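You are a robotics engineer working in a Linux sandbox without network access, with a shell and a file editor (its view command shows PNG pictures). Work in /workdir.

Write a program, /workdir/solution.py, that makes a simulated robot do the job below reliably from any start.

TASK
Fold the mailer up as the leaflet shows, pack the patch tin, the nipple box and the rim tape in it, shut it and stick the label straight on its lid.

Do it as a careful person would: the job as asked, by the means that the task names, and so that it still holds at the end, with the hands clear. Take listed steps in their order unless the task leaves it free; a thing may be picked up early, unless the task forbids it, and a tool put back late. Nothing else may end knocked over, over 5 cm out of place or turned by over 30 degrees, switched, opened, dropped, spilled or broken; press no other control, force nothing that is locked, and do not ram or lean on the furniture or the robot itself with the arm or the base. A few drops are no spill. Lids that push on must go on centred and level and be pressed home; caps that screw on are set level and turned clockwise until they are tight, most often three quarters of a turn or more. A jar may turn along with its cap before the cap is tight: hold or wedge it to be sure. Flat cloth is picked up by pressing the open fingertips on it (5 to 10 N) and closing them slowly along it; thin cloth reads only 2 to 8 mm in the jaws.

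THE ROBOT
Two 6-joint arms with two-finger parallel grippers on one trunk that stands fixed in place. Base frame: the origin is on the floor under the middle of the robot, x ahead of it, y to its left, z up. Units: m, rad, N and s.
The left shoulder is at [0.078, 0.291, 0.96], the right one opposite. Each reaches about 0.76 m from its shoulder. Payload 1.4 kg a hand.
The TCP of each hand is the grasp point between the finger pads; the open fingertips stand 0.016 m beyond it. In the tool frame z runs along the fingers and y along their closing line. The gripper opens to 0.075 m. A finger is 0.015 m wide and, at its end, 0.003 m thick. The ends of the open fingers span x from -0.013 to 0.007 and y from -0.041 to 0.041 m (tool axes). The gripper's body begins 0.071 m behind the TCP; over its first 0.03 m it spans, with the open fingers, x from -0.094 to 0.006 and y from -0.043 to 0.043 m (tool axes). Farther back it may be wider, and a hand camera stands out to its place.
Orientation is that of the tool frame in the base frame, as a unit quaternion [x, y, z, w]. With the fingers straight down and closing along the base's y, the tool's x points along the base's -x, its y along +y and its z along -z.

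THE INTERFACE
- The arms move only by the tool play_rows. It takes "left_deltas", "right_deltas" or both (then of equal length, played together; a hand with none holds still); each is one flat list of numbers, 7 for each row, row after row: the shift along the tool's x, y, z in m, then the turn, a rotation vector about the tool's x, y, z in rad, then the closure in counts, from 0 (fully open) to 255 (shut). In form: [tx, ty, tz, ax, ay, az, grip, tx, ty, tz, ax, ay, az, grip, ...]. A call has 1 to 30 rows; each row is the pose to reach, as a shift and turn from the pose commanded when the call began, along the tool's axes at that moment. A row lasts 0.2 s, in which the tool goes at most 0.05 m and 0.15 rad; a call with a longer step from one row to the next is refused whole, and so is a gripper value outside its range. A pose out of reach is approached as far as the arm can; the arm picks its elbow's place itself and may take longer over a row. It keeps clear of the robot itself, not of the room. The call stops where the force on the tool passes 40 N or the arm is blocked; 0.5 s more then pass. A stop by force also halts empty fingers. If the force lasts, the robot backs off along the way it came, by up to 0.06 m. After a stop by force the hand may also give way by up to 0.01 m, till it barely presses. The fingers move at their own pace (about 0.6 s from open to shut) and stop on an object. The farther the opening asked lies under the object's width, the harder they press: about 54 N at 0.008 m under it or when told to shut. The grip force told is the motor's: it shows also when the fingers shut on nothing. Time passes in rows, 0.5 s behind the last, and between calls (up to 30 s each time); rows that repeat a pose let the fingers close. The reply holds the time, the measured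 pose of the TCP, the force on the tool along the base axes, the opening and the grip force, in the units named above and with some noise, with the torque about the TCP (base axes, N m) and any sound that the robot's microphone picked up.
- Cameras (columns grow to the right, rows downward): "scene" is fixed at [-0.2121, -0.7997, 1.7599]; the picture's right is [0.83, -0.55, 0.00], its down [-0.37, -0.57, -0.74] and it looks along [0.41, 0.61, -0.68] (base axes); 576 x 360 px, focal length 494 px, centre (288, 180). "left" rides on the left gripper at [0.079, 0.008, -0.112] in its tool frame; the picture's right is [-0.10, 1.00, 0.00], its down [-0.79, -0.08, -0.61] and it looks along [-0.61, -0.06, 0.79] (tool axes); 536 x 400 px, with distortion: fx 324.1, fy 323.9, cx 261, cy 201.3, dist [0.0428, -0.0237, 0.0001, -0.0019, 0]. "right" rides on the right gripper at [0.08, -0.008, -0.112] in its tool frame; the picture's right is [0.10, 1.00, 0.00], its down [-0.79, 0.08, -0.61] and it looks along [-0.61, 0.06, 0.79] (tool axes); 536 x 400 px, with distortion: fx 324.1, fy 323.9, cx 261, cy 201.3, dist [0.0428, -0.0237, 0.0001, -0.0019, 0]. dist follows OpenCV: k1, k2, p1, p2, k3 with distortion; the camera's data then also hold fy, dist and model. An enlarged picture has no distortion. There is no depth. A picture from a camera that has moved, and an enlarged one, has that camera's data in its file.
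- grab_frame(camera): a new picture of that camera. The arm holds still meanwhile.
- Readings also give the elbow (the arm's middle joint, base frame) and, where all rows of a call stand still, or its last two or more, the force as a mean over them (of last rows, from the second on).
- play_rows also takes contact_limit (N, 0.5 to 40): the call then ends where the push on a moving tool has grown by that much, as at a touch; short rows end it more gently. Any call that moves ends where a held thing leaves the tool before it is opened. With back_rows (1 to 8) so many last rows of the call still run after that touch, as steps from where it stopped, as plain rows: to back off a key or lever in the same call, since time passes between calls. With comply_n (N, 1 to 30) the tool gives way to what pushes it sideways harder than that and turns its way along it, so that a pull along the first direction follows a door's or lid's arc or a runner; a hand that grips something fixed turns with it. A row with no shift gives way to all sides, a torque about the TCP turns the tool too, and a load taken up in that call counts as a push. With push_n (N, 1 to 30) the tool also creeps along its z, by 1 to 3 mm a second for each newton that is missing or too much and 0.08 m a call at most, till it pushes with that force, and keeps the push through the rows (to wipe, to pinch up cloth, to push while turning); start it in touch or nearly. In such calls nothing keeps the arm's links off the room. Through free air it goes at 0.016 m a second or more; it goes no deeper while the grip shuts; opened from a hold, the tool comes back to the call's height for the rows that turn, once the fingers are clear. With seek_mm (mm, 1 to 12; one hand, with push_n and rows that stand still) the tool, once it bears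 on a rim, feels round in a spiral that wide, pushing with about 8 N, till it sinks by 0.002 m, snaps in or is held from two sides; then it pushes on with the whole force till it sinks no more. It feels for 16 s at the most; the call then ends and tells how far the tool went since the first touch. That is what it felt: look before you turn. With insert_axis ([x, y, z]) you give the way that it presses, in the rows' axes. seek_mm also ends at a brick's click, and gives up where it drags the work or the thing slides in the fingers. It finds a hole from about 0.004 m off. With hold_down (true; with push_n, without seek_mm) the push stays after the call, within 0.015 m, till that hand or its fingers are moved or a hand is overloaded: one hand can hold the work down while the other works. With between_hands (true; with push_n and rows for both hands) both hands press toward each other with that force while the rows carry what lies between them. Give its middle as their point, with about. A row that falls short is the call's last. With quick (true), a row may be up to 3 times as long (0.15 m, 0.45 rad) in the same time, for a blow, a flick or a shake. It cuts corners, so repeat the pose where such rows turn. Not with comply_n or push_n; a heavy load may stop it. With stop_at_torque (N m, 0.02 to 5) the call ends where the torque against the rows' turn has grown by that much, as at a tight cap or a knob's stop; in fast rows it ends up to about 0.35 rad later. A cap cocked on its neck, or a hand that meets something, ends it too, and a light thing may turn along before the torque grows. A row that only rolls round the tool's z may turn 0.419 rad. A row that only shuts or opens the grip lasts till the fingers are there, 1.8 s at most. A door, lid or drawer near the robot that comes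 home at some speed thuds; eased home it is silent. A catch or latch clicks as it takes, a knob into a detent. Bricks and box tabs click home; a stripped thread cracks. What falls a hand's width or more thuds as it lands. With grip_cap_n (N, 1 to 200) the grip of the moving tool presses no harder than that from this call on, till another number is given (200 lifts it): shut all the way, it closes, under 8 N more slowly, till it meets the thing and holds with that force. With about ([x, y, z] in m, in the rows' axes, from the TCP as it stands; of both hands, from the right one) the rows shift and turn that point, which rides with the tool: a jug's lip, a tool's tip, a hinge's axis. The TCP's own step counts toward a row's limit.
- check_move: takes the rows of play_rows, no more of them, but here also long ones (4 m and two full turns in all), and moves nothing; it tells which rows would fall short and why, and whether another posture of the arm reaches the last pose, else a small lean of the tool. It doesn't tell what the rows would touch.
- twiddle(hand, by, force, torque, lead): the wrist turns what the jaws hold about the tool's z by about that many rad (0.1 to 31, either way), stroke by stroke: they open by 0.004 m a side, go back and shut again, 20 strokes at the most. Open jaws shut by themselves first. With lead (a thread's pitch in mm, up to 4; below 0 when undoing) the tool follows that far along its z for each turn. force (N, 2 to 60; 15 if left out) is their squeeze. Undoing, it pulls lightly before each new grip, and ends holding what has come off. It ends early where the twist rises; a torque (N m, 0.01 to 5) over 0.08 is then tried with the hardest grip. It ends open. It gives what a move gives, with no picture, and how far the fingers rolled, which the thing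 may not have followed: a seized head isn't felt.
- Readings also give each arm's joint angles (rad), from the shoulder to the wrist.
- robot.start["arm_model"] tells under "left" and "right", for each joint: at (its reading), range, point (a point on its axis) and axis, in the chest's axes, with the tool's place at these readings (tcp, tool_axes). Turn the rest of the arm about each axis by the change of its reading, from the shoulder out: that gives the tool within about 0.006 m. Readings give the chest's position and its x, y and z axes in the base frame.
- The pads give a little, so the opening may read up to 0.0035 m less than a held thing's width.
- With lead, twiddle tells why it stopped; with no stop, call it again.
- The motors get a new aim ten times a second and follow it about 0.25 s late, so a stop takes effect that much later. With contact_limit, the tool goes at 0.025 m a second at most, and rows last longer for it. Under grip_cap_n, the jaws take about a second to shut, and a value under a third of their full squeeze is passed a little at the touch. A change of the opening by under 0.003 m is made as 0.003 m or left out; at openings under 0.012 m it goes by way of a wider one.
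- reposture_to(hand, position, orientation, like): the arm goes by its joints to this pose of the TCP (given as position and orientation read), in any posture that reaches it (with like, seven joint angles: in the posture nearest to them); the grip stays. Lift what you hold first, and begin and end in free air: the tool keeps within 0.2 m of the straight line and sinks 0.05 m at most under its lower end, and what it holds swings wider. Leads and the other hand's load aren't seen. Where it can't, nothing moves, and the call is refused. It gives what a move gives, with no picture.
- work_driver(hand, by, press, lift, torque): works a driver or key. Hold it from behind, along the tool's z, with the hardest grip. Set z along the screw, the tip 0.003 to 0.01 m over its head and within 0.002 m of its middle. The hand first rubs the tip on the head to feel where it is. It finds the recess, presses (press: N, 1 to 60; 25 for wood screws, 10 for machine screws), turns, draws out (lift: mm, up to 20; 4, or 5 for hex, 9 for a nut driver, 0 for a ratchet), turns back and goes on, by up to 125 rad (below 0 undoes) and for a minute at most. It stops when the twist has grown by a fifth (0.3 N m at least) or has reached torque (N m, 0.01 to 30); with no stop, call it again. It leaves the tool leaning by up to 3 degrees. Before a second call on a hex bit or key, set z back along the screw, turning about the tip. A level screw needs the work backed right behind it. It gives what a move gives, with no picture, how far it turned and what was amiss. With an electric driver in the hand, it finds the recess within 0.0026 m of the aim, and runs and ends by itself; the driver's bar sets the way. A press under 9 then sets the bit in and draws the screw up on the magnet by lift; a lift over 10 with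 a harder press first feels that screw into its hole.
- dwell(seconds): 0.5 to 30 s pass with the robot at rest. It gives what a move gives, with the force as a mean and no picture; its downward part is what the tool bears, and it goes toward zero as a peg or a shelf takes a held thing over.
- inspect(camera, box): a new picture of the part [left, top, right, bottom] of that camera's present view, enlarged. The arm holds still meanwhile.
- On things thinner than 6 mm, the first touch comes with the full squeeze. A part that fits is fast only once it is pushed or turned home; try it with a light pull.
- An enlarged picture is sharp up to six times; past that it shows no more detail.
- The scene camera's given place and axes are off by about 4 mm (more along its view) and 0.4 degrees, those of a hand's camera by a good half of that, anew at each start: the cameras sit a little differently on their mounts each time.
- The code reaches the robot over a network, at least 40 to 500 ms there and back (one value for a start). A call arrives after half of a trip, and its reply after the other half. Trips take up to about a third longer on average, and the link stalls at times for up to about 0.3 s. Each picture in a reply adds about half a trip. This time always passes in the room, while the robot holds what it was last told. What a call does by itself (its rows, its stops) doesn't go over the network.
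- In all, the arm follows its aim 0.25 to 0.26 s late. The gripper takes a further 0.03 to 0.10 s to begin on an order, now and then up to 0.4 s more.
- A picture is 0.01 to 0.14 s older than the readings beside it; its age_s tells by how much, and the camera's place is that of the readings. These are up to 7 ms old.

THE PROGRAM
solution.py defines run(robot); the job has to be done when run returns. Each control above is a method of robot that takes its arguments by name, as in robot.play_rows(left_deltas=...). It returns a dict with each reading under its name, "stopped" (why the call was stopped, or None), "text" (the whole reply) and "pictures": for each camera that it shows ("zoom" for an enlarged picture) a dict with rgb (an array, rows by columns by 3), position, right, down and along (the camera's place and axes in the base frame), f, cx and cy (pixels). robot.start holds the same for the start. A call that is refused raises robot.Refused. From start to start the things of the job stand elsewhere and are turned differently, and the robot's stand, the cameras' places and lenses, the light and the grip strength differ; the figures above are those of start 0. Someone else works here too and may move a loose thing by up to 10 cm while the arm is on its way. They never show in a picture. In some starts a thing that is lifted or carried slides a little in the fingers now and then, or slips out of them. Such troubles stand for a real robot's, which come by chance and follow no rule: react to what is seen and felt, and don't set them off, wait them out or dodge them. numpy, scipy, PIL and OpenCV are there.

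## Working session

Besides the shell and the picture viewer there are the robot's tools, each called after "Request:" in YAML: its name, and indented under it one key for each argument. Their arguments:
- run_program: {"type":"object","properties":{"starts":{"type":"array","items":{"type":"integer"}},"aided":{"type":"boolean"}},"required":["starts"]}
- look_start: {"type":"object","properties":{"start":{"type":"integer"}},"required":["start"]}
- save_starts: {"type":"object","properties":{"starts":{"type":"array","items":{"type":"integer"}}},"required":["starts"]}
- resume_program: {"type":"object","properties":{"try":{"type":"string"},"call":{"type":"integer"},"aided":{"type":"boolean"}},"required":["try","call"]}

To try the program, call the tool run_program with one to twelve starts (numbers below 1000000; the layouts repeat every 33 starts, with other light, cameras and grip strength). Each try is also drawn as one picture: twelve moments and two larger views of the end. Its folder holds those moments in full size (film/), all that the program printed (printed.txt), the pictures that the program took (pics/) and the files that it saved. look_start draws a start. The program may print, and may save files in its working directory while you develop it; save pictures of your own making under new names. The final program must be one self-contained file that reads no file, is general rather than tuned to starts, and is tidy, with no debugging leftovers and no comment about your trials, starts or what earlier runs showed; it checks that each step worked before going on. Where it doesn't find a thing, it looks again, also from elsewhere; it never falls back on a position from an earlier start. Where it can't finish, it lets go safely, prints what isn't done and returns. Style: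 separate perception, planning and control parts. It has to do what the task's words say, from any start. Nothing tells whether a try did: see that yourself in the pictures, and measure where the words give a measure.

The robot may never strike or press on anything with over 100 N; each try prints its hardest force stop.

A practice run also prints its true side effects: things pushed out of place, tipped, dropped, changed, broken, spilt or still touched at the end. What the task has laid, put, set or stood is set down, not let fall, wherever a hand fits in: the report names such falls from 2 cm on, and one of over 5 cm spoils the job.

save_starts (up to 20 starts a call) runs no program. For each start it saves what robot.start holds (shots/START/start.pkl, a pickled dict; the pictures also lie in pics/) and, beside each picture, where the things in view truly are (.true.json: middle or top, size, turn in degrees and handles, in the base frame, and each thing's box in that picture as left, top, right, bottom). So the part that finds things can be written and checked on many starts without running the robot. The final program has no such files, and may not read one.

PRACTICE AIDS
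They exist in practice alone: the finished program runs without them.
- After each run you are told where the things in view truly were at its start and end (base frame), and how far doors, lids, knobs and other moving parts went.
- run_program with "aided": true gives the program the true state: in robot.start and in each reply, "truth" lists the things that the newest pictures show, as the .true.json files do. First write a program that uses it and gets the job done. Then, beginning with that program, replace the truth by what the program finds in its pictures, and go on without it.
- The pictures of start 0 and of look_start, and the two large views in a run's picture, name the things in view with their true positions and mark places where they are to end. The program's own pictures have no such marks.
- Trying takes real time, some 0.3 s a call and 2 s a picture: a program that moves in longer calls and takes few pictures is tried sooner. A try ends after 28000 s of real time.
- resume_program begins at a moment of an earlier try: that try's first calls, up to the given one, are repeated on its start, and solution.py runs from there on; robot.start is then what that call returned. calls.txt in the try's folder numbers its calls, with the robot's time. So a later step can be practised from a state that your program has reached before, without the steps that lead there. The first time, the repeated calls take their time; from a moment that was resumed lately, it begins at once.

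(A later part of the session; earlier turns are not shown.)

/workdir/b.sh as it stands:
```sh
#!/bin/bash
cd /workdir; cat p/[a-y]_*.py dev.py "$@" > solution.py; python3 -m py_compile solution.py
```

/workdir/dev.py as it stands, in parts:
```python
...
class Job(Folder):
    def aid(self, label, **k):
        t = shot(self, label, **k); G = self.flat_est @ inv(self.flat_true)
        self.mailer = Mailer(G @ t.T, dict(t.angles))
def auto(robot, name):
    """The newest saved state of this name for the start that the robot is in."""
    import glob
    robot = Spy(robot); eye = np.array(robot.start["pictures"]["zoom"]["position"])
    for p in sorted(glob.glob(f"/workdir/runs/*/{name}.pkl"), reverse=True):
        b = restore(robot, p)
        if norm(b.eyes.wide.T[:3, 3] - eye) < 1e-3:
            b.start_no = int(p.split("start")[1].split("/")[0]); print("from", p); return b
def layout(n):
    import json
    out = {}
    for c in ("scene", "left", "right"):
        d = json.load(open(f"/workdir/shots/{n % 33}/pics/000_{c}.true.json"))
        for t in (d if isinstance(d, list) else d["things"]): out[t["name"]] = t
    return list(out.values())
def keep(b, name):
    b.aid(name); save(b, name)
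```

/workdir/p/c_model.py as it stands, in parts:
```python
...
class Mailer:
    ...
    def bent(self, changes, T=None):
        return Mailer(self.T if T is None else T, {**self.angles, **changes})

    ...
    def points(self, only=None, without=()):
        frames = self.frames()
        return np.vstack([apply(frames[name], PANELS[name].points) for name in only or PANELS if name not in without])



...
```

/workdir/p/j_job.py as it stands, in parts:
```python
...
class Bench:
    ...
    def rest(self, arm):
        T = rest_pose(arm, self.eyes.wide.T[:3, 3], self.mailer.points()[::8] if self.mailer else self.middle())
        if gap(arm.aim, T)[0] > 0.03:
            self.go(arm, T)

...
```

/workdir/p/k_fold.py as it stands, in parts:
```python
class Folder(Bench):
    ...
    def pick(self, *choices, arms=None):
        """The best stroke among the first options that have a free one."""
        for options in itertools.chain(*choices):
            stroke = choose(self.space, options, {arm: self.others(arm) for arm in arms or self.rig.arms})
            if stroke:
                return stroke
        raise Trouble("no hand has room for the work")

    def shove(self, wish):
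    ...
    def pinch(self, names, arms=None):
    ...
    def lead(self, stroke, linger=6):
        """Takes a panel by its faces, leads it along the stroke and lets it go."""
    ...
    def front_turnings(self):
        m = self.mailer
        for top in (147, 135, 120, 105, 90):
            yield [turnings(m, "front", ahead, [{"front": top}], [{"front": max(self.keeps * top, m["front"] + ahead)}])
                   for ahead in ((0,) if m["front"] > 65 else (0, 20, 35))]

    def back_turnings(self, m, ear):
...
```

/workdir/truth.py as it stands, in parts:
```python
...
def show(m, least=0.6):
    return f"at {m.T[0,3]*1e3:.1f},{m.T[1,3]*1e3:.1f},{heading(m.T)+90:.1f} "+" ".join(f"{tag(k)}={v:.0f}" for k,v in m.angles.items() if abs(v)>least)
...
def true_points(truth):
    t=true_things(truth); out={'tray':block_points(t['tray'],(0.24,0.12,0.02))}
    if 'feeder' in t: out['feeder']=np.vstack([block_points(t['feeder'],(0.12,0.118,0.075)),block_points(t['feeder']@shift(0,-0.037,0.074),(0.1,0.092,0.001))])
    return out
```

```bash
cd /workdir && cat p/f_see.py p/g_eyes.py p/h_plan.py
```

```text
# ---------------------------------------------------------------- perception: pictures and the mailer's edges

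class View:
    """A picture and its camera."""

    def __init__(self, picture):
        self.rgb = np.asarray(picture["rgb"])
        u, _, vt = np.linalg.svd(np.stack([picture["right"], picture["down"], picture["along"]], 1))
        self.T = pose(picture["position"], u @ vt)
        self.f = np.array([picture["f"], picture.get("fy", picture["f"])])
        self.centre = np.array([picture["cx"], picture["cy"]]) - 0.5
        self.dist = np.array(picture.get("dist", np.zeros(5)), float)
        self.size = np.array(self.rgb.shape[1::-1])
        self.tan = cv2.GaussianBlur(self.rgb[..., 0].astype(np.float32) - self.rgb[..., 2], (0, 0), 0.7)
        self.hidden = np.zeros(self.rgb.shape[:2], np.uint8)
        self.doubt = np.r_[[0.001] * 3, [0.003] * 3]

    def project(self, P, T=None):
        T = self.T if T is None else T
        Q = (P - T[:3, 3]) @ T[:3, :3]
        x, y = np.moveaxis(Q[..., :2] / np.maximum(Q[..., 2:], 1e-3), -1, 0)
        k1, k2, p1, p2, k3 = self.dist
        r2 = np.minimum(x * x + y * y, 1.6)
        grow = 1 + r2 * (k1 + r2 * (k2 + r2 * k3))
        return vec(x * grow + 2 * p1 * x * y + p2 * (r2 + 2 * x * x), y * grow + p1 * (r2 + 2 * y * y) + 2 * p2 * x * y) * self.f + self.centre

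    def rays(self, pixels):
        K = np.array([[self.f[0], 0, self.centre[0]], [0, self.f[1], self.centre[1]], [0, 0, 1]])
        flat = cv2.undistortPoints(np.reshape(pixels, (-1, 1, 2)).astype(float), K, self.dist)[:, 0]
        return (vec(*flat.T, 1) @ self.T[:3, :3].T).reshape(np.shape(pixels)[:-1] + (3,))

    def at_height(self, pixels, z):
        rays = self.rays(pixels)
        return self.T[:3, 3] + rays * (z - self.T[2, 3]) / rays[..., 2:]

    def hide(self, parts, spare=0.004):
        """Marks where convex things stand in the way."""
        for part in parts:
            depth = (part - self.T[:3, 3]) @ self.T[:3, 2]
            if (depth > 0.02).sum() > 2:
                hull = cv2.convexHull(np.clip(self.project(part[depth > 0.02]), -4000, 4000).astype(np.int32))
                cv2.fillConvexPoly(self.hidden, hull, 1)
                cv2.polylines(self.hidden, [hull], True, 1, int(np.clip(2 * spare * self.f[0] / depth.max(), 1, 60)))

    def shows(self, pixels):
        return ((pixels > 2) & (pixels < self.size - 3)).all(-1) & (sample(self.hidden, pixels, cv2.INTER_NEAREST) == 0)


def sample(image, pixels, how=cv2.INTER_LINEAR):
    count = int(np.prod(pixels.shape[:-1]))
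    rows = np.zeros((count // 1024 + 1, 1024, 2), np.float32)
    rows.reshape(-1, 2)[:count] = np.clip(pixels.reshape(-1, 2), -1e4, 1e4)
    values = cv2.remap(image, rows, None, how, borderMode=cv2.BORDER_REPLICATE)
    return values.reshape((-1,) + image.shape[2:])[:count].reshape(pixels.shape[:-1] + image.shape[2:])


def trace_rims():
    """Samples of all panels' rims: panel, point and outward way in its frame, and the crease there (-1: a cut)."""
    names, rims = list(PANELS), []
    for index, (name, panel) in enumerate(PANELS.items()):
        points, ways = rim_points(panel.shape, 0.005)
        outward = ways[:, ::-1] * [1, -1]
        if name == "base":
            for flip in grid(SIDES, SIDES).T:
                slot = rim_points(SLOT * flip, 0.005)
                points, outward = np.vstack([points, slot[0]]), np.vstack([outward, slot[1][:, ::-1] * [1, -1] * flip.prod()])
        points, outward, crease = panel.lift(points), panel.lift(outward), np.full(len(points), -1)
        for other, neighbour in PANELS.items():
            if other == panel.parent or neighbour.parent == name:
                beyond = apply(inv(neighbour.flat) @ panel.flat, points + 0.5 * MM * outward)[:, [0, 2]]
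                crease[inside(neighbour.shape, beyond)] = CREASES.index(name if other == panel.parent else other)
        rims.append((np.full(len(points), names.index(name)), points, outward, crease))
    return [np.concatenate(column) for column in zip(*rims)]


def lineage(name):
    return [name] + lineage(PANELS[name].parent) if name != "base" else []


RIM_PANEL, RIM_POINT, RIM_OUTWARD, RIM_CREASE = trace_rims()
TURNS_WITH = np.array([[crease in lineage(name) for crease in CREASES] for name in PANELS])


class Edges:
    """The mailer's edges as a camera at T should see them."""

    def __init__(self, mailer, view, T, panels=None):
        frames = np.array(list(mailer.frames().values()))
        eye = place(inv(frames), T[:3, 3])
        folded = np.r_[[abs(mailer[name]) > 25 for name in CREASES], True]
        keep = folded[RIM_CREASE]
        if panels is not None:
            keep &= np.isin(RIM_PANEL, panels)
        index = np.flatnonzero(keep)
        panel = RIM_PANEL[index]
        local = RIM_POINT[index] + EY * np.sign(eye[panel, 1:2]) * CARD / 2
        P, outward = place(frames[panel], local), place(frames[panel], local + MM * RIM_OUTWARD[index])
        along = place(frames[panel], local + MM * np.cross(EY, RIM_OUTWARD[index]))
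        pixels = view.project(P, T)
        way = unit(view.project(along, T) - pixels)
        normal = way[:, ::-1] * [1, -1]
        spread = dot(normal, view.project(outward, T) - pixels)
        scale = view.f[0] * MM / norm(P - T[:3, 3])
        seen = view.shows(pixels) & ((P - T[:3, 3]) @ T[:3, 2] > 0.03) & (np.abs(spread) > 0.06 * scale)
        for i, other in enumerate(PANELS.values()):
            rel = apply(inv(frames[i]), outward)
            ray = unit(eye[i] - rel)
            for face in SIDES:
                reach = (face * CARD / 2 - rel[:, 1]) / np.where(np.abs(ray[:, 1]) < 1e-6, 1e-6, ray[:, 1])
                test = np.flatnonzero(seen & (panel != i) & (reach > 0.3 * MM) & (reach < norm(eye[i] - rel)))
                seen[test] = ~inside(other.shape, (rel + reach[:, None] * ray)[test][:, [0, 2]])
        self.frames, self.panel, self.cut = frames, panel[seen], RIM_CREASE[index][seen] < 0
        self.P, self.pixels, self.normal, self.scale = P[seen], pixels[seen], (normal * np.sign(spread)[:, None])[seen], scale[seen]

    def strengths(self, view, offsets):
        """How much the picture looks like the card's end at these pixel offsets across each edge."""
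        def tan(step):
            return sample(view.tan, self.pixels[:, None] + (offsets + step)[..., None] * self.normal[:, None])

        within, beyond = tan(-1.0), tan(1.0)
        drop = (within - beyond) / (np.maximum(np.maximum(within, beyond), 0) + 25)
        strength = np.maximum(drop, -drop * np.where(self.cut, 0.3, 0.8)[:, None]) * np.clip((within - 8) / 12, 0, 1)
        return strength * view.shows(self.pixels[:, None] + offsets[..., None] * self.normal[:, None])

    def match(self, view, reach):
        """The likeliest true place of each edge within reach (px), and a weight for it."""
        offsets = np.linspace(-1, 1, 2 * int(np.clip(2 * reach.max(initial=1), 6, 40)) + 1) * (reach[:, None] + 1)
        strength = self.strengths(view, offsets)
        best = np.clip(np.argmax(strength * np.exp(-0.4 * (offsets / reach[:, None]) ** 2), 1), 1, offsets.shape[1] - 2)
        row = np.arange(len(best))
        a, b, c = (strength[row, best + k] for k in (-1, 0, 1))
        fine = np.clip(0.5 * (a - c) / (a - 2 * b + c - 1e-6), -1, 1) * (offsets[:, 1] - offsets[:, 0])
        return offsets[row, best] + fine, np.clip((b - 0.05) / 0.15, 0, 1) * np.where(self.cut, 1, 0.3)

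    def score(self, view, slack):
        """How well the picture bears these edges out; each that is missing counts against them."""
        offsets = np.linspace(-1, 1, 7) * np.maximum(1, slack / MM * self.scale)[:, None]
        strength = self.strengths(view, offsets) * (1 - 0.3 * np.linspace(-1, 1, 7) ** 2)
        return float(((np.minimum(strength.max(1, initial=0), 0.3) - 0.08) * np.where(self.cut, 1, 0.5)).sum())


def moved(mailer, x):
    """The mailer shifted by x[:2], turned by x[2] and folded further by the rest (all angles in rad)."""
    T = shift(*x[:2]) @ mailer.T @ turn(EZ, np.degrees(x[2]))
    return Mailer(T, {name: mailer[name] + np.degrees(change) for name, change in zip(CREASES, x[3:])})


class Fit:
    """Fits the mailer's pose and angles, and small errors of the cameras, to the edges in the views."""

    def __init__(self, guess, views, doubt, reaches=(6, 4, 3, 2, 1.5, 1.2, 1.2), cameras=None):
        count = 3 + len(CREASES)
        prior = 1 / np.concatenate([doubt] + [view.doubt for view in views]) ** 2
        x = np.zeros(len(prior))
        if cameras is not None:
            x[count:] = cameras
        for reach in reaches:
            mailer = moved(guess, x[:count])
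            J, miss, weight, soft, panel = (np.concatenate(part) for part in zip(*[
                self.rows(mailer, view, x, count + 6 * i, reach) for i, view in enumerate(views)]))
            step = np.zeros(len(x))
            for _ in range(3):
                trust = weight / (1 + ((miss - J @ step) / soft) ** 2) ** 2
                self.information = (J.T * trust) @ J
                step = np.linalg.solve(self.information + np.diag(prior), J.T @ (trust * miss) - prior * x)
            x += step
        self.mailer, self.cameras = moved(guess, x[:count]), x[count:].reshape(-1, 6)
        self.doubt = np.sqrt(np.diag(np.linalg.inv(self.information + np.diag(prior))))[:count]
        good = (weight > 0) & (np.abs(miss - J @ step) < 1.5 * soft)
        self.expected, self.found = (np.bincount(panel[which], minlength=len(PANELS)) for which in (slice(None), good))

    @staticmethod
    def rows(mailer, view, x, column, reach):
        T = view.T @ twist(x[column:column + 6])
        edges = Edges(mailer, view, T)
        P = edges.P
        miss, weight = edges.match(view, np.maximum(reach * edges.scale, 1.5))
        pull = np.stack([dot(view.project(P + 1e-5 * way, T) - edges.pixels, edges.normal) for way in np.eye(3)], 1) / 1e-5
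        J = np.zeros((len(P), len(x)))
        J[:, :2], J[:, 2] = pull[:, :2], np.cross(P - mailer.T[:3, 3], pull)[:, 2]
        levers = np.cross(edges.frames[1:, :3, 2], P[:, None] - edges.frames[1:, :3, 3])
        J[:, 3:3 + len(CREASES)] = dot(levers, pull[:, None]) * TURNS_WITH[edges.panel]
        J[:, column:column + 6] = -np.c_[pull @ T[:3, :3], np.cross(P - T[:3, 3], pull) @ T[:3, :3]]
        noise = np.hypot(0.5, 0.6 * edges.scale)
        return J, miss, weight / noise ** 2, np.maximum(0.6, 0.55 * reach * edges.scale), edges.panel


def doubts(shift_by=1e-6, turn_by=1e-4, fold_by=1e-4, folds=None):
    """Standard doubt of the mailer's place (m), heading and angles (degrees), in the order that Fit takes."""
    return np.r_[shift_by, shift_by, np.radians([turn_by] + [(folds or {}).get(name, fold_by) for name in CREASES])]


def sight_blank(view, blank, rough):
    """A camera's pose in the flat blank's frame and the root of that measurement's weight, or None."""
    view.doubt = np.r_[[0.02] * 3, [0.06] * 3]
    leads = grid((-0.05, 0, 0.05), (-0.05, 0, 0.05)).T if rough else [(0, 0)]
    fits = [Fit(blank, [view], doubts(), (20, 14, 9, 6, 4, 2.5, 1.5, 1.2), np.r_[0, 0, 0, lead, 0]) for lead in leads]
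    fit = max(fits, key=lambda fit: fit.found.sum())
    if fit.found.sum() < max(60, 0.5 * fit.expected.sum()):
        return None
    spread = 2 * np.linalg.inv(fit.information[-6:, -6:] + np.eye(6)) + np.diag([0.0003 ** 2] * 3 + [0.0012 ** 2] * 3)
    return inv(blank.T) @ view.T @ twist(fit.cameras[0]), np.linalg.cholesky(np.linalg.inv(spread)).T


# The corners of the open fingers that stand out most in a hand's own picture (tool frame).
TIP_CORNERS = np.array([[5.7, 38.75, 15.5], [5.7, -38.75, 15.5]]) * MM


def sight_fingertips(view, mount):
    """Pixels of the open fingertips; nan where one does not stand out from its background."""
    tips = []
    for guess in view.project(TIP_CORNERS, mount):
        pixels = guess + np.stack(np.meshgrid(np.arange(-22, 22, 0.25), np.arange(-22, 30, 0.25)), -1)
        light = cv2.GaussianBlur(sample(view.rgb.max(2).astype(np.float32), pixels), (0, 0), 2)
        dark, bright = np.percentile(light[-20:], 10), np.percentile(light[:100], 30)
        _, labels = cv2.connectedComponents((light < (dark + bright) / 2).astype(np.uint8))
        finger = pixels[labels == np.bincount(labels[-1], labels[-1] > 0).argmax()]
        top = finger[finger[:, 1] < finger[:, 1].min() + 3]
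        sharp = bright > 2 * dark + 15 and np.ptp(top[:, 0]) < 9 and top[:, 1].min() > guess[1] - 20
        tips.append([top[:, 0].mean(), top[:, 1].min()] if sharp else [np.nan, np.nan])
    return np.array(tips)


def find_blank(view, table):
    """Rough poses of the flat blank in a wide view, the likeliest first, each with its score."""
    cell, low = 0.006, np.array([-0.15, -0.75])
    points = vec(*np.meshgrid(low[0] + cell * np.arange(220), low[1] + cell * np.arange(250), indexing="ij"), table + CARD)
    pixels = view.project(points)
    r, g, b = np.moveaxis(sample(view.rgb, pixels).astype(np.float32) + 8, -1, 0)
    known = view.shows(pixels) & (np.maximum(r, g) > 70)
    warmth = (r - b) / r
    split = np.mean(np.percentile(warmth[known], (30, 93)))
    card = (np.clip((warmth - split) / 0.06, -1, 1) * known).astype(np.float32)
    cells = vec(*np.meshgrid(*[cell * np.arange(-57, 58)] * 2, indexing="ij"), 0)
    blank = np.any([inside(panel.shape, apply(inv(panel.flat), cells)[..., [0, 2]]) for panel in PANELS.values()], 0).astype(np.uint8)
    ring = cv2.dilate(blank, np.ones((7, 7))) - blank
    pattern = (blank / blank.sum() - ring / ring.sum()).astype(np.float32)
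    found = []
    for angle in np.arange(0, 360, 3.0):
        fit = cv2.matchTemplate(card, cv2.warpAffine(pattern, cv2.getRotationMatrix2D((57, 57), angle, 1), (115, 115)), cv2.TM_CCORR)
        _, score, _, (j, i) = cv2.minMaxLoc(fit)
        found.append((score, shift(*(low + cell * np.array([i + 57, j + 57])), table + CARD / 2) @ turn(EZ, angle)))
    return sorted(found, key=lambda pair: -pair[0])


def adjust(arms, sightings, fingertips, blank):
    """Fits the arms' errors and the blank's place to the sightings of the blank and of the fingertips."""
    n = len(ERROR_MEAN)

    def placed(x):
        return shift(*x[:2]) @ blank @ turn(EZ, np.degrees(x[2]))

    def misses(x):
        out = [x[-3:] / 0.05]
        for i, arm in enumerate(arms):
            errors = x[i * n:(i + 1) * n]
            out.append((errors - arm.usual_errors()) / ERROR_SPREAD)
            if sightings[arm]:
                views, seen, weights = zip(*sightings[arm])
                cameras = arm.camera(np.array([view.q for view in views]), errors)
                out.append((np.array(weights) @ untwist(inv(placed(x[-3:]) @ np.array(seen)) @ cameras)[..., None]).ravel())
                tips = views[0].project(TIP_CORNERS, arm.mount @ twist(errors[6:12]))
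                out.append(np.nan_to_num(tips - fingertips[arm]).ravel() / 0.6)
        return np.concatenate(out)

    x, left_over = settle(misses, np.r_[arms[0].errors, arms[1].errors, 0, 0, 0], 3.0)
    for i, arm in enumerate(arms):
        arm.errors = x[i * n:(i + 1) * n]
    return placed(x[-3:]), np.sqrt(np.mean(left_over ** 2))


class Eyes:
    """Takes pictures and gives each its camera's true pose and a mask of the arms."""

    def __init__(self, rig):
        self.rig = rig
        self.wide = View(rig.robot.start["pictures"]["scene"])
        self.scene_error = np.eye(4)
        self.scene_doubt = np.r_[0.004, 0.004, 0.008, [0.007] * 3]
        for arm in rig.arms:
            view = View(rig.robot.start["pictures"].get(arm.side) or self.grab(arm.side))
            arm.mount = inv(arm.linkage.forward(arm.q)[0]) @ view.T

    def grab(self, camera):
        return self.rig.robot.grab_frame(camera=camera)["pictures"][camera]

    def zoom(self, camera, pixels, size):
        """An enlarged picture of the part around these pixels."""
        low, high = pixels.min(0), pixels.max(0)
        half = size * np.clip(((high - low) / size).max() / 2, 0.085, 0.5)
        middle = np.clip((low + high) / 2, half, size - half)
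        box = [int(round(value)) for value in (*(middle - half), *(middle + half))]
        return self.rig.robot.inspect(camera=camera, box=box)["pictures"]["zoom"]

    def scene(self, points=None, spare=0.02):
        """The scene camera's picture, enlarged round the points if there are any."""
        if points is None:
            view = View(self.grab("scene"))
        else:
            around = (points[:, None] + spare * np.vstack([np.eye(3), -np.eye(3)])).reshape(-1, 3)
            view = View(self.zoom("scene", self.wide.project(around, self.scene_error @ self.wide.T), self.wide.size))
        view.T, view.doubt = self.scene_error @ view.T, self.scene_doubt
        for arm in self.rig.arms:
            view.hide(arm_parts(arm, arm.q, arm.width), 0.008)
        return view

    def hand(self, arm):
        view, other = View(self.grab(arm.side)), self.rig.other(arm)
        view.q = arm.linkage.inverse(view.T @ inv(arm.mount))
        view.T = arm.camera(view.q)
        view.hide([apply(arm.true(view.q), part) for part in hand_parts(arm.width)[:5]])
        view.hide(arm_parts(other, other.q, other.width), 0.008)
        return view


# ---------------------------------------------------------------- planning

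def leaning(lean, toward, roll):
    """Tool orientations whose wrist leans from the vertical toward a heading, with the camera's side toward another."""
    up = vec(sind(lean) * cosd(toward), sind(lean) * sind(toward), cosd(lean))
    tilt = rot(unit(np.cross(EZ, up)) * np.radians(lean)[..., None])
    return tilt @ axes(-EZ, vec(cosd(roll), sind(roll), 0))


def rest_pose(arm, eye, points):
    """A pose high up on the arm's own side in which it hides the least of these points from the eye."""
    x, y, lean = grid((0.2, 0.26, 0.32), (0.2, 0.3, 0.4, 0.5), (0, 30))
    z, home = 0.99 + lean * 0.002, np.degrees(np.arctan2(arm.linkage.foot[1] - y * arm.sign, arm.linkage.foot[0] - x))
    T = pose(vec(x, y * arm.sign, z), leaning(lean, home, home))
    q = arm.solve(T)
    joints = np.concatenate([arm.linkage.forward(q)[1], T[:, None, :3, 3]], 1)
    spine = np.linspace(joints[:, :-1], joints[:, 1:], 6, axis=2).reshape(len(T), -1, 1, 3) - eye
    hides = (norm(np.cross(spine, unit(points - eye))) < 0.06).any(1).mean(1)
    return T[np.argmin(hides + 9 * (arm.linkage.room(q) < 0.08) + 0.2 * norm(vec(x - 0.24, y - 0.36, z - 0.99)))]


def viewpoints(arm, target, distances):
    """Hand poses from which its camera looks down at the target."""
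    lean, toward, roll, distance = grid((10, 25, 40, 55), np.arange(0, 360, 30), np.arange(0, 360, 30), distances)
    R = leaning(lean, toward, roll)
    sight = R @ unit([-0.5, 0, 0.87])
    return pose(target - sight * distance[:, None] - R @ arm.mount[:3, 3], R)[sight[:, 2] < -0.72]


def survey_poses(space, arm, blank, other, count):
    """Poses as unlike as may be from which a hand sees the flat blank, in the order of a short tour."""
    T = viewpoints(arm, place(blank, [0, 0.03, 0]), (0.27, 0.33))
    hand = apply(T, np.vstack(hand_parts(OPEN)))
    T = T[(hand[..., 2].min(1) > space.table + 0.11) & (hand[..., 0].max(1) < 0.64)]
    T = T[space.margin(arm, T, OPEN, space.fixed(), other=other) > 0.025]
    q = arm.solve(T)
    apart = norm((q[:, None] - q[None]) * [1, 1, 1, 1.2, 1.5, 0.6])
    chosen = [int(norm(q - arm.aim_q).argmin())]
    while len(chosen) < count:
        chosen.append(int(apart[chosen].min(0).argmax()))
    tours = [[chosen[0], *order] for order in itertools.permutations(chosen[1:])]
    return T[min(tours, key=lambda tour: np.abs(np.diff(q[tour + chosen[:1]], axis=0)).max(1).sum())]
```

```bash
cd /workdir && cat dev.py truth.py x/f1.py x/f2.py x/cal.py off.py t_c.py sv.py
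```

```text
import pickle, time
np.set_printoptions(precision=1, suppress=True, linewidth=200)
exec(open('/workdir/truth.py').read())
class Spy:
    def __init__(self, robot):
        self._r = robot; self.start = robot.start; self.Refused = robot.Refused; self.n = 0; self.truth = {}; self.last = []; self.t = 0
        self._note(robot.start)
    def _note(self, r):
        if r.get("pictures") and r.get("truth") is not None:
            self.last = r["truth"]
            for t in self.last: self.truth[t["name"]] = t
        self.t = r.get("time", self.t)
    def __getattr__(self, name):
        def call(**kw):
            r = getattr(self._r, name)(**kw); self.n += 1; self._note(r)
            if r.get("stopped") and name != "check_move": print(f"  [{self.n}] stopped:", r["stopped"])
            if name in ("play_rows", "reposture_to", "dwell"):
                for l in r["text"].split("\n"):
                    if not l.startswith(("left_", "right_", "time:", "chest ", "left joints allow", "right joints allow", "stopped", "stops so far")): print(f"  [{self.n}] TEXT", l[:300])
            return r
        return call
def freeze(o, seen=None):
    seen = {} if seen is None else seen
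    if id(o) in seen: return ("@", id(o))
    if isinstance(o, Spy) or type(o).__name__ == "Dummy": return ("robot",)
    if type(o).__name__ in globals() and hasattr(o, "__dict__") and not isinstance(o, type):
        seen[id(o)] = o
        return ("obj", id(o), type(o).__name__, freeze(o.__dict__, seen))
    if isinstance(o, dict): return ("dict", [(freeze(k, seen), freeze(v, seen)) for k, v in o.items()])
    if isinstance(o, (list, tuple)): return (type(o).__name__, [freeze(v, seen) for v in o])
    return ("val", o)
def thaw(f, robot, seen=None):
    seen = {} if seen is None else seen
    k = f[0]
    if k == "@": return seen[f[1]]
    if k == "robot": return robot
    if k == "val": return f[1]
    if k == "obj":
        cls = globals()["Job" if f[2] in ("Bench", "Folder") and "Job" in globals() else f[2]]
        o = seen[f[1]] = cls.__new__(cls); o.__dict__.update(thaw(f[3], robot, seen)); return o
    if k == "dict": return {thaw(a, robot, seen): thaw(b, robot, seen) for a, b in f[1]}
    return (list if k == "list" else tuple)(thaw(v, robot, seen) for v in f[1])
def save(b, name):
    pickle.dump((b.rig.robot.n, freeze(b)), open(name + ".pkl", "wb")); print("SAVED", name, "after call", b.rig.robot.n, "t=%.0f" % b.rig.robot.t)
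def restore(robot, path):
    n, f = pickle.load(open(path if path[0] == "/" else "/workdir/runs/" + path, "rb")); robot.n = n
    return thaw(f, robot)
NSHOT = [0]
def shot(b, label, at=None, w=0.2, arm=None):
    """Picture for me; returns the true mailer."""
    NSHOT[0] += 1
    at = place(b.mailer.T, np.array([0, 0, 0.04]) if at is None else np.array(at) * MM)
    v = b.eyes.hand(arm) if arm else b.eyes.scene(at[None], w * 0.62)
    cv2.imwrite(f"s{NSHOT[0]:02d}_{label}.png", v.rgb[:, :, ::-1])
    t = true_mailer(b.rig.robot.last, getattr(b, "true", None) or b.mailer); b.true = t
    listed = {crease_of(x["name"]) for x in b.rig.robot.last if "now" in x}
    pickle.dump(freeze((v, t, b.mailer, listed)), open(f"s{NSHOT[0]:02d}_{label}.view", "wb"))
    print(f"[{b.rig.robot.n}] {label}: true", show(t))
    return t
def state(b, arm, label="", point=TIP):
    Mi = inv(b.mailer.T); tip = lambda T: place(Mi @ T, point) * 1e3
    print(f"  [{b.rig.robot.n}] {label} {arm.side[0]} tip", tip(arm.at), "aim-at", tip(arm.aim) - tip(arm.at), "F", Mi[:3, :3] @ arm.force, "w %.1f sq %.0f" % (arm.width * 1e3, arm.squeeze))
class Job(Folder):
    def aid(self, label, **k):
        t = shot(self, label, **k); G = self.flat_est @ inv(self.flat_true)
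        self.mailer = Mailer(G @ t.T, dict(t.angles))
def auto(robot, name):
    """The newest saved state of this name for the start that the robot is in."""
    import glob
    robot = Spy(robot); eye = np.array(robot.start["pictures"]["zoom"]["position"])
    for p in sorted(glob.glob(f"/workdir/runs/*/{name}.pkl"), reverse=True):
        b = restore(robot, p)
        if norm(b.eyes.wide.T[:3, 3] - eye) < 1e-3:
            b.start_no = int(p.split("start")[1].split("/")[0]); print("from", p); return b
def layout(n):
    import json
    out = {}
    for c in ("scene", "left", "right"):
        d = json.load(open(f"/workdir/shots/{n % 33}/pics/000_{c}.true.json"))
        for t in (d if isinstance(d, list) else d["things"]): out[t["name"]] = t
    return list(out.values())
def keep(b, name):
    b.aid(name); save(b, name)
FLAT={'mailer':{'centre':(0,0)},'front wall':{'centre':(0,-92.9),'pivot':(0,-56.5)},'back wall':{'centre':(0,92.9),'pivot':(0,56.5)},'lid':{'centre':(0,183.8),'pivot':(0,129.2)}}
for sd_,sg in (('left',-1),('right',1)):
    for n_,d_ in {'front ear':{'centre':(110.1,-91.7),'pivot':(84.8,-93.8)},'back ear':{'centre':(110.1,91.7),'pivot':(84.8,93.8)},'outer wall':{'centre':(125.05,0),'pivot':(88.3,0)},'wall top':{'centre':(164.7,0),'pivot':(161.3,0)},'inner wall':{'centre':(204.15,0),'pivot':(168,0)}}.items():
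        FLAT[sd_+' '+n_]={k:(sg*v[0],v[1]) for k,v in d_.items()}
def crease_of(name):
    n=name.replace('mailer ',''); side={'left':-1,'right':1}.get(n.split()[0])
    if side: n=n.split(' ',1)[1]
    n={'front wall':'front','back wall':'back','outer wall':'outer','wall top':'top','inner wall':'inner','lid wing':'wing','tuck flap':'flap','lid flap':'flap'}.get(n,n)
    return (n,side) if side else n
def true_mailer(truth, last=None):
    """Mailer from a truth list (angles not listed are kept from `last`)."""
    ang=dict(last.angles) if last else dict.fromkeys(CREASES,0.0)
    for t in truth:
        if 'now' in t and t['name'].startswith('mailer'): ang[crease_of(t['name'])]=t['now']
    fr=Mailer(np.eye(4),ang).frames(); A,B=[],[]
    for t in truth:
        n=t['name'].replace('mailer ','')
        for k,v in FLAT.get(n,{}).items():
            c='base' if n=='mailer' else crease_of(t['name'])
            if k in t and (k=='pivot' or all(abs(ang[x])<3 for x in lineage(c))):
                A.append(place(fr[c]@inv(PANELS[c].flat),vec(*v,0)*MM)[:2]); B.append(t[k][:2])
    if len(A)<3:
        t=[t for t in truth if t['name']=='mailer']
        return Mailer(shift(*t[0]['centre'][:2],0.7315)@turn(EZ,t[0]['yaw']) if t else last.T,ang)
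    A,B=np.array(A),np.array(B); a,b=A-A.mean(0),B-B.mean(0)
    th=np.degrees(np.arctan2((a[:,0]*b[:,1]-a[:,1]*b[:,0]).sum(),(a*b).sum())); R=turn(EZ,th)
    return Mailer(shift(*(B.mean(0)-R[:2,:2]@A.mean(0)),0.7315)@R,ang)
def tag(name): return name if isinstance(name,str) else ''.join(w[0] for w in name[0].split())+'_LR'[(name[1]>0)+1]
def show(m, least=0.6):
    return f"at {m.T[0,3]*1e3:.1f},{m.T[1,3]*1e3:.1f},{heading(m.T)+90:.1f} "+" ".join(f"{tag(k)}={v:.0f}" for k,v in m.angles.items() if abs(v)>least)
def draw(view, m, T=None, scale=1):
    im=cv2.resize(view.rgb[:,:,::-1],None,fx=scale,fy=scale,interpolation=cv2.INTER_CUBIC); e=Edges(m,view,view.T if T is None else T)
    h=cv2.resize(view.hidden,None,fx=scale,fy=scale,interpolation=cv2.INTER_NEAREST)>0; im[h]=(im[h]*0.7+[70,0,0]).astype(np.uint8)
    miss,w=e.match(view,np.maximum(1.5*e.scale,1.5))
    for p,ww,c in zip(e.pixels,w,e.cut): cv2.circle(im,tuple(((p+.5)*scale*4-2).astype(int)),4,(0,0,255) if ww==0 else (0,255,0) if c else (255,255,0),-1,cv2.LINE_AA,2)
    return im
def true_things(truth):
    """Poses (on the table) of tray and feeder from a truth list."""
    d={t['name']:t for t in truth}; out={}
    P=np.array([d[n]['centre'][:2] for n in ('patch tin','nipple box','rim tape')]); ax=np.linalg.svd(P-P.mean(0))[2][0]
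    out['tray']=shift(*P.mean(0),0.73)@turn(EZ,np.degrees(np.arctan2(ax[1],ax[0])))
    if 'label' in d: out['feeder']=shift(*d['label']['centre'][:2],0.73)@turn(EZ,d['label']['yaw'])@shift(0,0.037,0)
    return out
def true_points(truth):
    t=true_things(truth); out={'tray':block_points(t['tray'],(0.24,0.12,0.02))}
    if 'feeder' in t: out['feeder']=np.vstack([block_points(t['feeder'],(0.12,0.118,0.075)),block_points(t['feeder']@shift(0,-0.037,0.074),(0.1,0.092,0.001))])
    return out

def run(robot):
    b = auto(robot, "cal2"); rig = b.rig
    b.space.things = true_points(layout(b.start_no)); b.front = b.mailer.points()[:, 0].min()
    arm = b.shove(np.array([0.36, 0, -90])); print("planned", show(b.mailer)); b.rest(arm); keep(b, "placed")
    for i in range(3):
        s = b.pinch(["front"], 45); b.aid("pinched")
        if b.mailer["front"] > 17: break
    keep(b, "lifted")

def run(robot):
    b = auto(robot, "placed"); rig = b.rig
    def pinch(name, places, lift, cap, deep):
        stroke = b.pick([pinches(b.mailer, name, places, lift)])
        arm, poses, span = stroke.arm, stroke.poses, stroke.openings[0]
        z, slant, flip = [g[stroke.index] for g in grid(places, np.arange(-40, 41, 10), SIDES)]
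        print(name, arm.side, z, slant, flip, "cap", cap, "deep", deep)
        b.go(arm, poses[0], span)
        rig.move(arm, poses[1:3], shift(z=-0.006) @ poses[2], speed=0.03)
        rig.grip(arm, 0, grip_cap_n=cap); rig.wait(0.5); state(b, arm, "pinched")
        C = b.mailer.crease(name); foot = place(inv(C) @ poses[2], TIP)[0] - span / 2
        for roll in range(8, lift + 1, 8):
            T = C @ shift(foot, CARD / 2) @ turn(EZ, roll) @ shift(-foot, -CARD / 2) @ inv(C) @ poses[2]
            rig.move(arm, shift(z=-0.006 - deep * roll / 40) @ T, spin=0.5)
            state(b, arm, f"roll {roll}"); shot(b, "roll")
        rig.grip(arm, span); rig.move(arm, poses[5]); b.aid("free")
    pinch("front", [-0.03, 0.03], 40, 5, 0.010)
    pinch(("inner", 1), [0], 40, 8, 0.014)
    pinch(("inner", -1), [0], 40, 4, 0.006)

def run(robot):
    robot = Spy(robot); b = Bench(robot); b.survey()
    sightings, tips = b.debug; b.debug = None
    pickle.dump(freeze((b, sightings, tips)), open("survey.dat", "wb"))
    print("est ", show(b.mailer), "misfit %.2f" % b.misfit, [len(s) for s in sightings.values()]); shot(b, "flat", w=0.42)
    for a in b.rig.arms: print(a.errors * 1e3, np.nanstd(tips[a], 0).ravel(), np.isnan(tips[a]).sum() // 2)
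    save(b, "cal")
import glob, pickle, sys, time, json
for f in sorted(glob.glob("/workdir/p/[a-y]_*.py")): exec(open(f).read())
np.set_printoptions(precision=3, suppress=True, linewidth=200)
class Dummy:
    def __init__(s, n=3): s.start = pickle.load(open(f'/workdir/shots/{n}/start.pkl', 'rb')); s.n = 0
exec(open('/workdir/dev.py').read()); np.set_printoptions(precision=3)
import tools
def pic(p): return View(tools.load(p))
def truth_of(n):
    out={}
    for c in ('scene','left','right'):
        d=json.load(open(f'/workdir/shots/{n}/pics/000_{c}.true.json'))
        for t in (d if isinstance(d,list) else d['things']): out[t['name']]=t
    return list(out.values())
exec(open('/workdir/off.py').read())
b=restore(Dummy(),'028_start3/placed.pkl'); L,R=b.rig.arms; b.space.things={}
for a in (L,R): a.aim_q=a.solve(pose([0.22,0.42*a.sign,0.99],axes(-EZ,-EX)))
def M(x,y,yaw,ang={}): return Mailer(shift(x,y,0.7315)@turn(EZ,yaw-90.)).bent(ang)
POSES=[(0.36,0,0),(0.38,0,0),(0.33,0.05,-12),(0.36,0.09,3),(0.37,0.05,6),(0.35,0.04,-9)]
def tell(gen,arms=None):
    t0=time.time()
    try: s=b.pick(gen,arms=arms)
    except Trouble: print('   none %.1fs'%(time.time()-t0)); return None
    k=s.stages.index('back') if 'back' in s.stages else -1
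    print('  ',s.arm.side,tag(s.strokes.touched[0]),(np.array([g[s.index] for g in s.strokes.grips])*[1e3,1e3,1,1]).round(),show(s.shapes[2])[12:],'->',show(s.shapes[k])[12:],'room %.0f %.1fs'%(s.room*1e3,time.time()-t0)); return s
def why(options,arms=None,top=2):
    for arm in arms or (L,R):
        res=[]
        for st in options:
            tot=np.ones(len(st.stations[0][1])); parts=[]
            for stage,T,op,sh in st.stations:
                q=arm.solve(T); card=sh.points(without=st.touched); card=card[card[:,2]>0.735]
                p=np.stack([arm.linkage.room(q)*0.12,b.space.own_margin(arm,q,T,op),b.space.arm_margin(arm,q,T,op,card),b.space.arm_margin(arm,q,T,op,sh.points(st.touched),False)]); parts.append(p)
            parts=np.array(parts); tot=parts.min((0,1))
            for i in np.argsort(-tot)[:top]: res.append((tot[i],st,i,parts[:,:,i]))
        for t,st,i,p in sorted(res,key=lambda r:-r[0])[:top]:
            k,j=np.unravel_index(p.argmin(),p.shape); q=arm.solve(st.stations[k][1][i]); lim=np.minimum(q-arm.linkage.limits[:,0],arm.linkage.limits[:,1]-q); lim[2]=min(lim[2],(q[2]-.25)/2); lim[4]-=.15
            print('    ',arm.side,tag(st.touched[0]),(np.array([g[i] for g in st.grips])*[1e3,1e3,1,1]).round() if hasattr(st,'grips') else i,'%.0f'%(t*1e3),['joint%d'%lim.argmin(),'table/stand','card','touched'][j],'at',st.stations[k][0],show(st.stations[k][3])[12:], '| mins',(p.min(0)*1e3).round())
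import sys,glob,os
from tools import *
run=sorted(glob.glob('runs/*'),key=lambda p:int(os.path.basename(p).split('_')[0]))[-1] if len(sys.argv)<2 or sys.argv[1]=='-' else sys.argv[1]
pats=sys.argv[2].split(',') if len(sys.argv)>2 else ['s*.png']
fs=[f for p in pats for f in sorted(glob.glob(run+'/'+p))]
fs=[f for f in fs if '/000_' not in f]
cols=int(sys.argv[3]) if len(sys.argv)>3 else 3
w=int(sys.argv[4]) if len(sys.argv)>4 else 480
grid(fs,'v/a.png',cols=cols,size=(w,int(w*0.66))); print(run,len(fs))
```

```bash
cd /workdir && cat > x/f3.py <<'EOF'

def run(robot):
    b = auto(robot, "cal2"); rig = b.rig
    b.space.things = true_points(layout(b.start_no)); b.front = b.mailer.points()[:, 0].min()
    arm = b.shove(np.array([0.36, 0, -90])); print("planned", show(b.mailer)); b.rest(arm); keep(b, "placed")
    for i in range(3):
        s = b.pinch(["front"]); b.aid("pinched")
        if b.mailer["front"] > 17: break
    for i in range(3):
        s = b.pick(b.front_turnings()); b.lead(s); b.aid("front")
        if b.mailer["front"] > 83: break
    b.rest(s.arm); keep(b, "front")
    for ear in (("back ear", -1), ("back ear", 1)):
        try:
            b.pick(itertools.islice(b.back_turnings(b.mailer.bent({"back": 50, ear: 35}), ear), 1)); break
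        except Trouble: print("not", ear)
    for i in range(3):
        s = b.pinch([ear]); b.aid("pinched")
        if b.mailer[ear] > 17: break
    keep(b, "ear")
    for i in range(4):
        s = b.pick(b.back_turnings(b.mailer, ear)); b.lead(s); b.aid("back")
        if b.mailer["back"] > 83: break
    b.rest(s.arm); keep(b, "back")
EOF
./b.sh x/f3.py
```

```text
(no output)
```

Request:
resume_program:
  try: "026_start3"
  call: 35
  aided: true

```text
start 3: the program crashed; ended at 150 s after 38 calls; force stops 0; side effects: none; picture: runs/030_start3/film.png
truly, at the start (base frame, m): mailer middle [0.408, 0.012, 0.731], turned -91.0 degrees; patch tin middle [0.557, -0.332, 0.742], turned 161.0 degrees; mailer inside top [0.412, 0.012, 0.733], turned -91.0 degrees; nipple box middle [0.583, -0.265, 0.742], turned 152.0 degrees; rim tape middle [0.616, -0.198, 0.742], turned 157.0 degrees; label middle [0.422, 0.416, 0.805], turned -115.0 degrees; mailer left front ear middle [0.318, 0.123, 0.731], turned to -0.0 degrees (shut 90.0, open 0.0); mailer left outer wall middle [0.409, 0.137, 0.731], turned to -0.0 degrees (shut 90.0, open 0.0); mailer front wall middle [0.315, 0.013, 0.731], turned to 0.0 degrees (shut 90.0, open 0.0); mailer left wall top middle [0.41, 0.177, 0.731], turned to 0.0 degrees (shut 90.0, open 0.0); mailer left inner wall middle [0.41, 0.216, 0.731], turned to 0.0 degrees (shut 90.0, open 0.0); mailer left back ear middle [0.501, 0.121, 0.731], turned to 0.0 degrees (shut 90.0, open 0.0); mailer right front ear middle [0.315, -0.097, 0.731], turned to -0.0 degrees (shut 90.0, open 0.0); mailer back wall middle [0.501, 0.011, 0.731], turned to -0.0 degrees (shut 90.0, open 0.0); mailer right outer wall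 middle [0.406, -0.113, 0.731], turned to -0.0 degrees (shut 90.0, open 0.0); mailer left lid wing middle [0.593, 0.114, 0.731], turned to 0.0 degrees (shut 90.0, open 0.0)
truly, at the end (base frame, m): mailer middle [0.476, 0.019, 0.732], turned -86.0 degrees; patch tin middle [0.558, -0.332, 0.742], turned 161.0 degrees; mailer inside top [0.48, 0.019, 0.733], turned -86.0 degrees; nipple box middle [0.584, -0.265, 0.742], turned 152.0 degrees; label middle [0.422, 0.416, 0.805], turned -115.0 degrees; mailer front wall middle [0.383, 0.013, 0.731], turned to -0.0 degrees (shut 90.0, open 0.0); mailer right front ear middle [0.391, -0.097, 0.732], turned to 0.1 degrees (shut 90.0, open 0.0); mailer left front ear middle [0.378, 0.123, 0.732], turned to 0.1 degrees (shut 90.0, open 0.0); mailer right outer wall middle [0.483, -0.106, 0.732], turned to 0.0 degrees (shut 90.0, open 0.0); mailer right wall top middle [0.486, -0.146, 0.732], turned to -0.0 degrees (shut 90.0, open 0.0); mailer left outer wall middle [0.468, 0.143, 0.732], turned to 0.0 degrees (shut 90.0, open 0.0); mailer back wall middle [0.569, 0.024, 0.732], turned to 0.0 degrees (shut 90.0, open 0.0); mailer right inner wall middle [0.488, -0.185, 0.732], turned to 0.0 degrees (shut 90.0, open 0.0); mailer right back ear middle [0.574, -0.086, 0.732], turned to 0.0 degrees (shut 90.0, open 0.0); mailer left wall top middle [0.466, 0.183, 0.732], turned to 0.0 degrees (shut 90.0, open 0.0); mailer left back ear middle [0.561, 0.134, 0.732], turned to 0.0 degrees (shut 90.0, open 0.0)
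truly, parts that move: mailer left front ear turns from 90 (shut) to 0 (open) degrees: -0 at the start, -0 to 0.1 on the way, 0.1 at the end; mailer left outer wall turns from 90 (shut) to 0 (open) degrees: -0 at the start, -0 to -0 on the way, 0 at the end; mailer front wall turns from 90 (shut) to 0 (open) degrees: 0 at the start, -0.1 to 0 on the way, -0 at the end; mailer left wall top turns from 90 (shut) to 0 (open) degrees: 0 at the start, 0 to 0 on the way, 0 at the end; mailer left inner wall turns from 90 (shut) to 0 (open) degrees: 0 at the start, 0 to 0 on the way, 0 at the end; mailer left back ear turns from 90 (shut) to 0 (open) degrees: 0 at the start, 0 to 0 on the way, 0 at the end; mailer right front ear turns from 90 (shut) to 0 (open) degrees: -0 at the start, -0 to 0.1 on the way, 0.1 at the end; mailer back wall turns from 90 (shut) to 0 (open) degrees: -0 at the start, -0 to -0 on the way, 0 at the end
from /workdir/runs/026_start3/cal2.pkl
  [38] drag l tip [ -5.1 -30.8   0.8] aim-at [ -0.5 -12.   -2.3] F [-2.2  1.1  7.7] w 70.1 sq 0
  [39] drag l tip [ -5.1 -42.    0.8] aim-at [ -1.  -12.1  -2.3] F [-2.3 -0.3  7.9] w 70.1 sq 0
  [40] drag l tip [ -5.2 -44.    0.9] aim-at [ -1.3 -10.2  -2.4] F [2.3 3.9 8.1] w 70.1 sq 0
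planned at 360.0,20.0,0.0 
[43] placed: true at 376.2,17.8,1.0 
SAVED placed after call 43 t=83
  [46] pinched l tip [ 38.4 -94.9   3.1] aim-at [-8.5  3.1 -5.7] F [-0.5 -1.8  7.2] w 0.0 sq 29
  [47] rolled l tip [ 29.2 -71.1  11.4] aim-at [ 0.8 -0.2 -0.1] F [-0.6 -3.8  1.7] w 0.0 sq 30
[48] rolled: true at 411.2,15.5,2.3 
[53] pinched: true at 411.3,15.5,2.3 
  [56] pinched l tip [ 68.4 -92.9   3.4] aim-at [-8.5  1.  -6. ] F [-0.2 -0.6  4.1] w 0.0 sq 12
  [57] rolled l tip [ 59.9 -70.6  11.4] aim-at [ 0.  -0.7 -0.1] F [-1.8 -6.6  2.7] w 0.0 sq 11
[58] rolled: true at 443.4,15.2,5.7 
[63] pinched: true at 443.5,15.3,5.7 
  [66] pinched l tip [ 38.4 -96.3   3.2] aim-at [-8.5  4.5 -5.7] F [-2.4 -5.   8.6] w 3.8 sq 1
  [67] rolled l tip [ 28.8 -76.7  11.3] aim-at [ 1.1 -0.2 -0.6] F [-2.1 -6.4  1.9] w 0.0 sq 33
[68] rolled: true at 475.8,18.6,3.5 
[73] pinched: true at 475.8,18.6,3.5 
Traceback (most recent call last):
  File "solution.py", line 1380, in run
    s = b.pick(b.front_turnings()); b.lead(s); b.aid("front")
  File "solution.py", line 1222, in pick
    raise Trouble("no hand has room for the work")
<run_path>.Trouble: no hand has room for the work
```

```bash
cd /workdir && cat runs/029_start3/printed.txt | cut -c1-170 | head -60; python3 sv.py - 's*.png' 3 480
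```

```text
from /workdir/runs/028_start3/placed.pkl
front right -0.03 -10.0 -1.0 cap 5 deep 0.01
  [48] pinched r tip [ 30.6 -93.9  -1.1] aim-at [-0.4  2.1 -4. ] F [ 1.  -2.5  9.5] w 69.4 sq 6
  [49] roll 8 r tip [ 30.9 -93.8   3.3] aim-at [-0.7  2.2 -5.1] F [ 0.6 -4.6 13.3] w 69.4 sq 6
[50] roll: true at 390.8,15.3,-0.7 front=8
  [51] roll 16 r tip [ 30.9 -92.3   8.5] aim-at [-0.7  1.7 -7.2] F [ 2.5 -4.  15.4] w 69.4 sq 6
[52] roll: true at 390.8,15.3,-0.7 front=16
  [53] roll 24 r tip [ 30.3 -90.6  13.5] aim-at [-0.2  1.8 -9.2] F [-1.8  1.5 14.9] w 69.4 sq 6
[54] roll: true at 390.9,15.3,-0.7 front=24
  [55] roll 32 r tip [ 30.1 -89.4  18.1] aim-at [  0.1   3.  -11.2] F [ 0.7 -0.2 16.7] w 69.3 sq 5
[56] roll: true at 390.9,15.3,-0.7 front=32
  [57] roll 40 r tip [ 29.6 -86.5  22.5] aim-at [  0.5   3.1 -13.3] F [-0.5  4.5 15.1] w 69.1 sq 4
[58] roll: true at 390.9,15.3,-0.7 front=40
[61] free: true at 390.5,15.1,-0.6 front=15
('inner', 1) right 0.0 0.0 1.0 cap 8 deep 0.014
  [65] pinched r tip [204.5  -2.2  -0.8] aim-at [-3.5  1.9 -5.2] F [ 4.2  2.5 13.1] w 65.1 sq 9
  [66] roll 8 r tip [204.3  -2.4   3.9] aim-at [-3.4  2.2 -7.7] F [ 3.4  1.6 16.2] w 65.1 sq 8
[67] roll: true at 391.3,15.6,-0.8 front=15 iR=8
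  [68] roll 16 r tip [203.7  -2.6   8.6] aim-at [ -3.6   2.4 -10.2] F [ 2.4  0.7 19.2] w 65.1 sq 8
[69] roll: true at 391.2,15.6,-0.9 front=15 iR=16
  [70] roll 24 r tip [202.   -2.6  13.3] aim-at [ -3.4   2.4 -12.8] F [-0.8  1.5 22.6] w 65.0 sq 8
[71] roll: true at 391.2,15.6,-0.9 front=15 iR=24
  [72] roll 32 r tip [200.9  -3.2  17.5] aim-at [ -4.5   3.  -15.3] F [-3.3  1.9 21.5] w 65.0 sq 9
[73] roll: true at 390.9,15.5,-0.8 front=15 iR=33
  [74] roll 40 r tip [200.   -2.2  21.8] aim-at [ -6.4   2.  -18.2] F [-3.2  1.7 21.1] w 65.0 sq 8
[75] roll: true at 385.4,13.7,1.0 front=15 iR=42
[78] free: true at 385.0,13.1,1.0 front=15 tR=-1 iR=13
('inner', -1) left 0.0 0.0 -1.0 cap 4 deep 0.006
  [82] pinched l tip [-203.     0.4   -0.1] aim-at [ 1.9 -0.5 -6. ] F [-2.   0.2 15. ] w 67.7 sq 5
  [83] roll 8 l tip [-202.8    0.3    4.5] aim-at [ 1.9 -0.4 -6.7] F [-5.1 -0.6 17.2] w 67.5 sq 4
[84] roll: true at 385.2,11.7,1.1 front=15 tR=-1 iR=13 iL=8
  [85] roll 16 l tip [-202.    -0.4    9.3] aim-at [ 1.9  0.3 -7.7] F [-2.8  0.8 16.7] w 67.4 sq 2
[86] roll: true at 385.2,11.7,1.1 front=15 tR=-1 iR=13 iL=15
  [87] roll 24 l tip [-201.1   -1.    14.3] aim-at [ 2.5  0.9 -9.1] F [-0.  -0.4 15.3] w 67.4 sq 2
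[88] roll: true at 385.2,11.7,1.1 front=15 tR=-1 iR=13 iL=23
  [89] stopped: stopped in row 2 (left hand): the held thing left the tool; the commanded pose is now the measured one
  [89] roll 32 l tip [-201.    -2.7   18.4] aim-at [0. 0. 0.] F [ 2.   3.4 -1.9] w 52.2 sq 0
[90] roll: true at 384.8,15.7,0.8 front=15 tR=-1 iR=13 tL=-2 iL=5
  [91] roll 40 l tip [-193.3    0.9   13. ] aim-at [-0.3 -1.  -1.5] F [-1.3 -3.4  1.4] w 27.0 sq 0
[92] roll: true at 384.8,15.7,0.7 front=15 tR=-1 iR=13 tL=-2 iL=5
[95] free: true at 384.5,12.7,1.2 front=15 tR=-1 iR=13 tL=-1 iL=5
runs/030_start3 7
```

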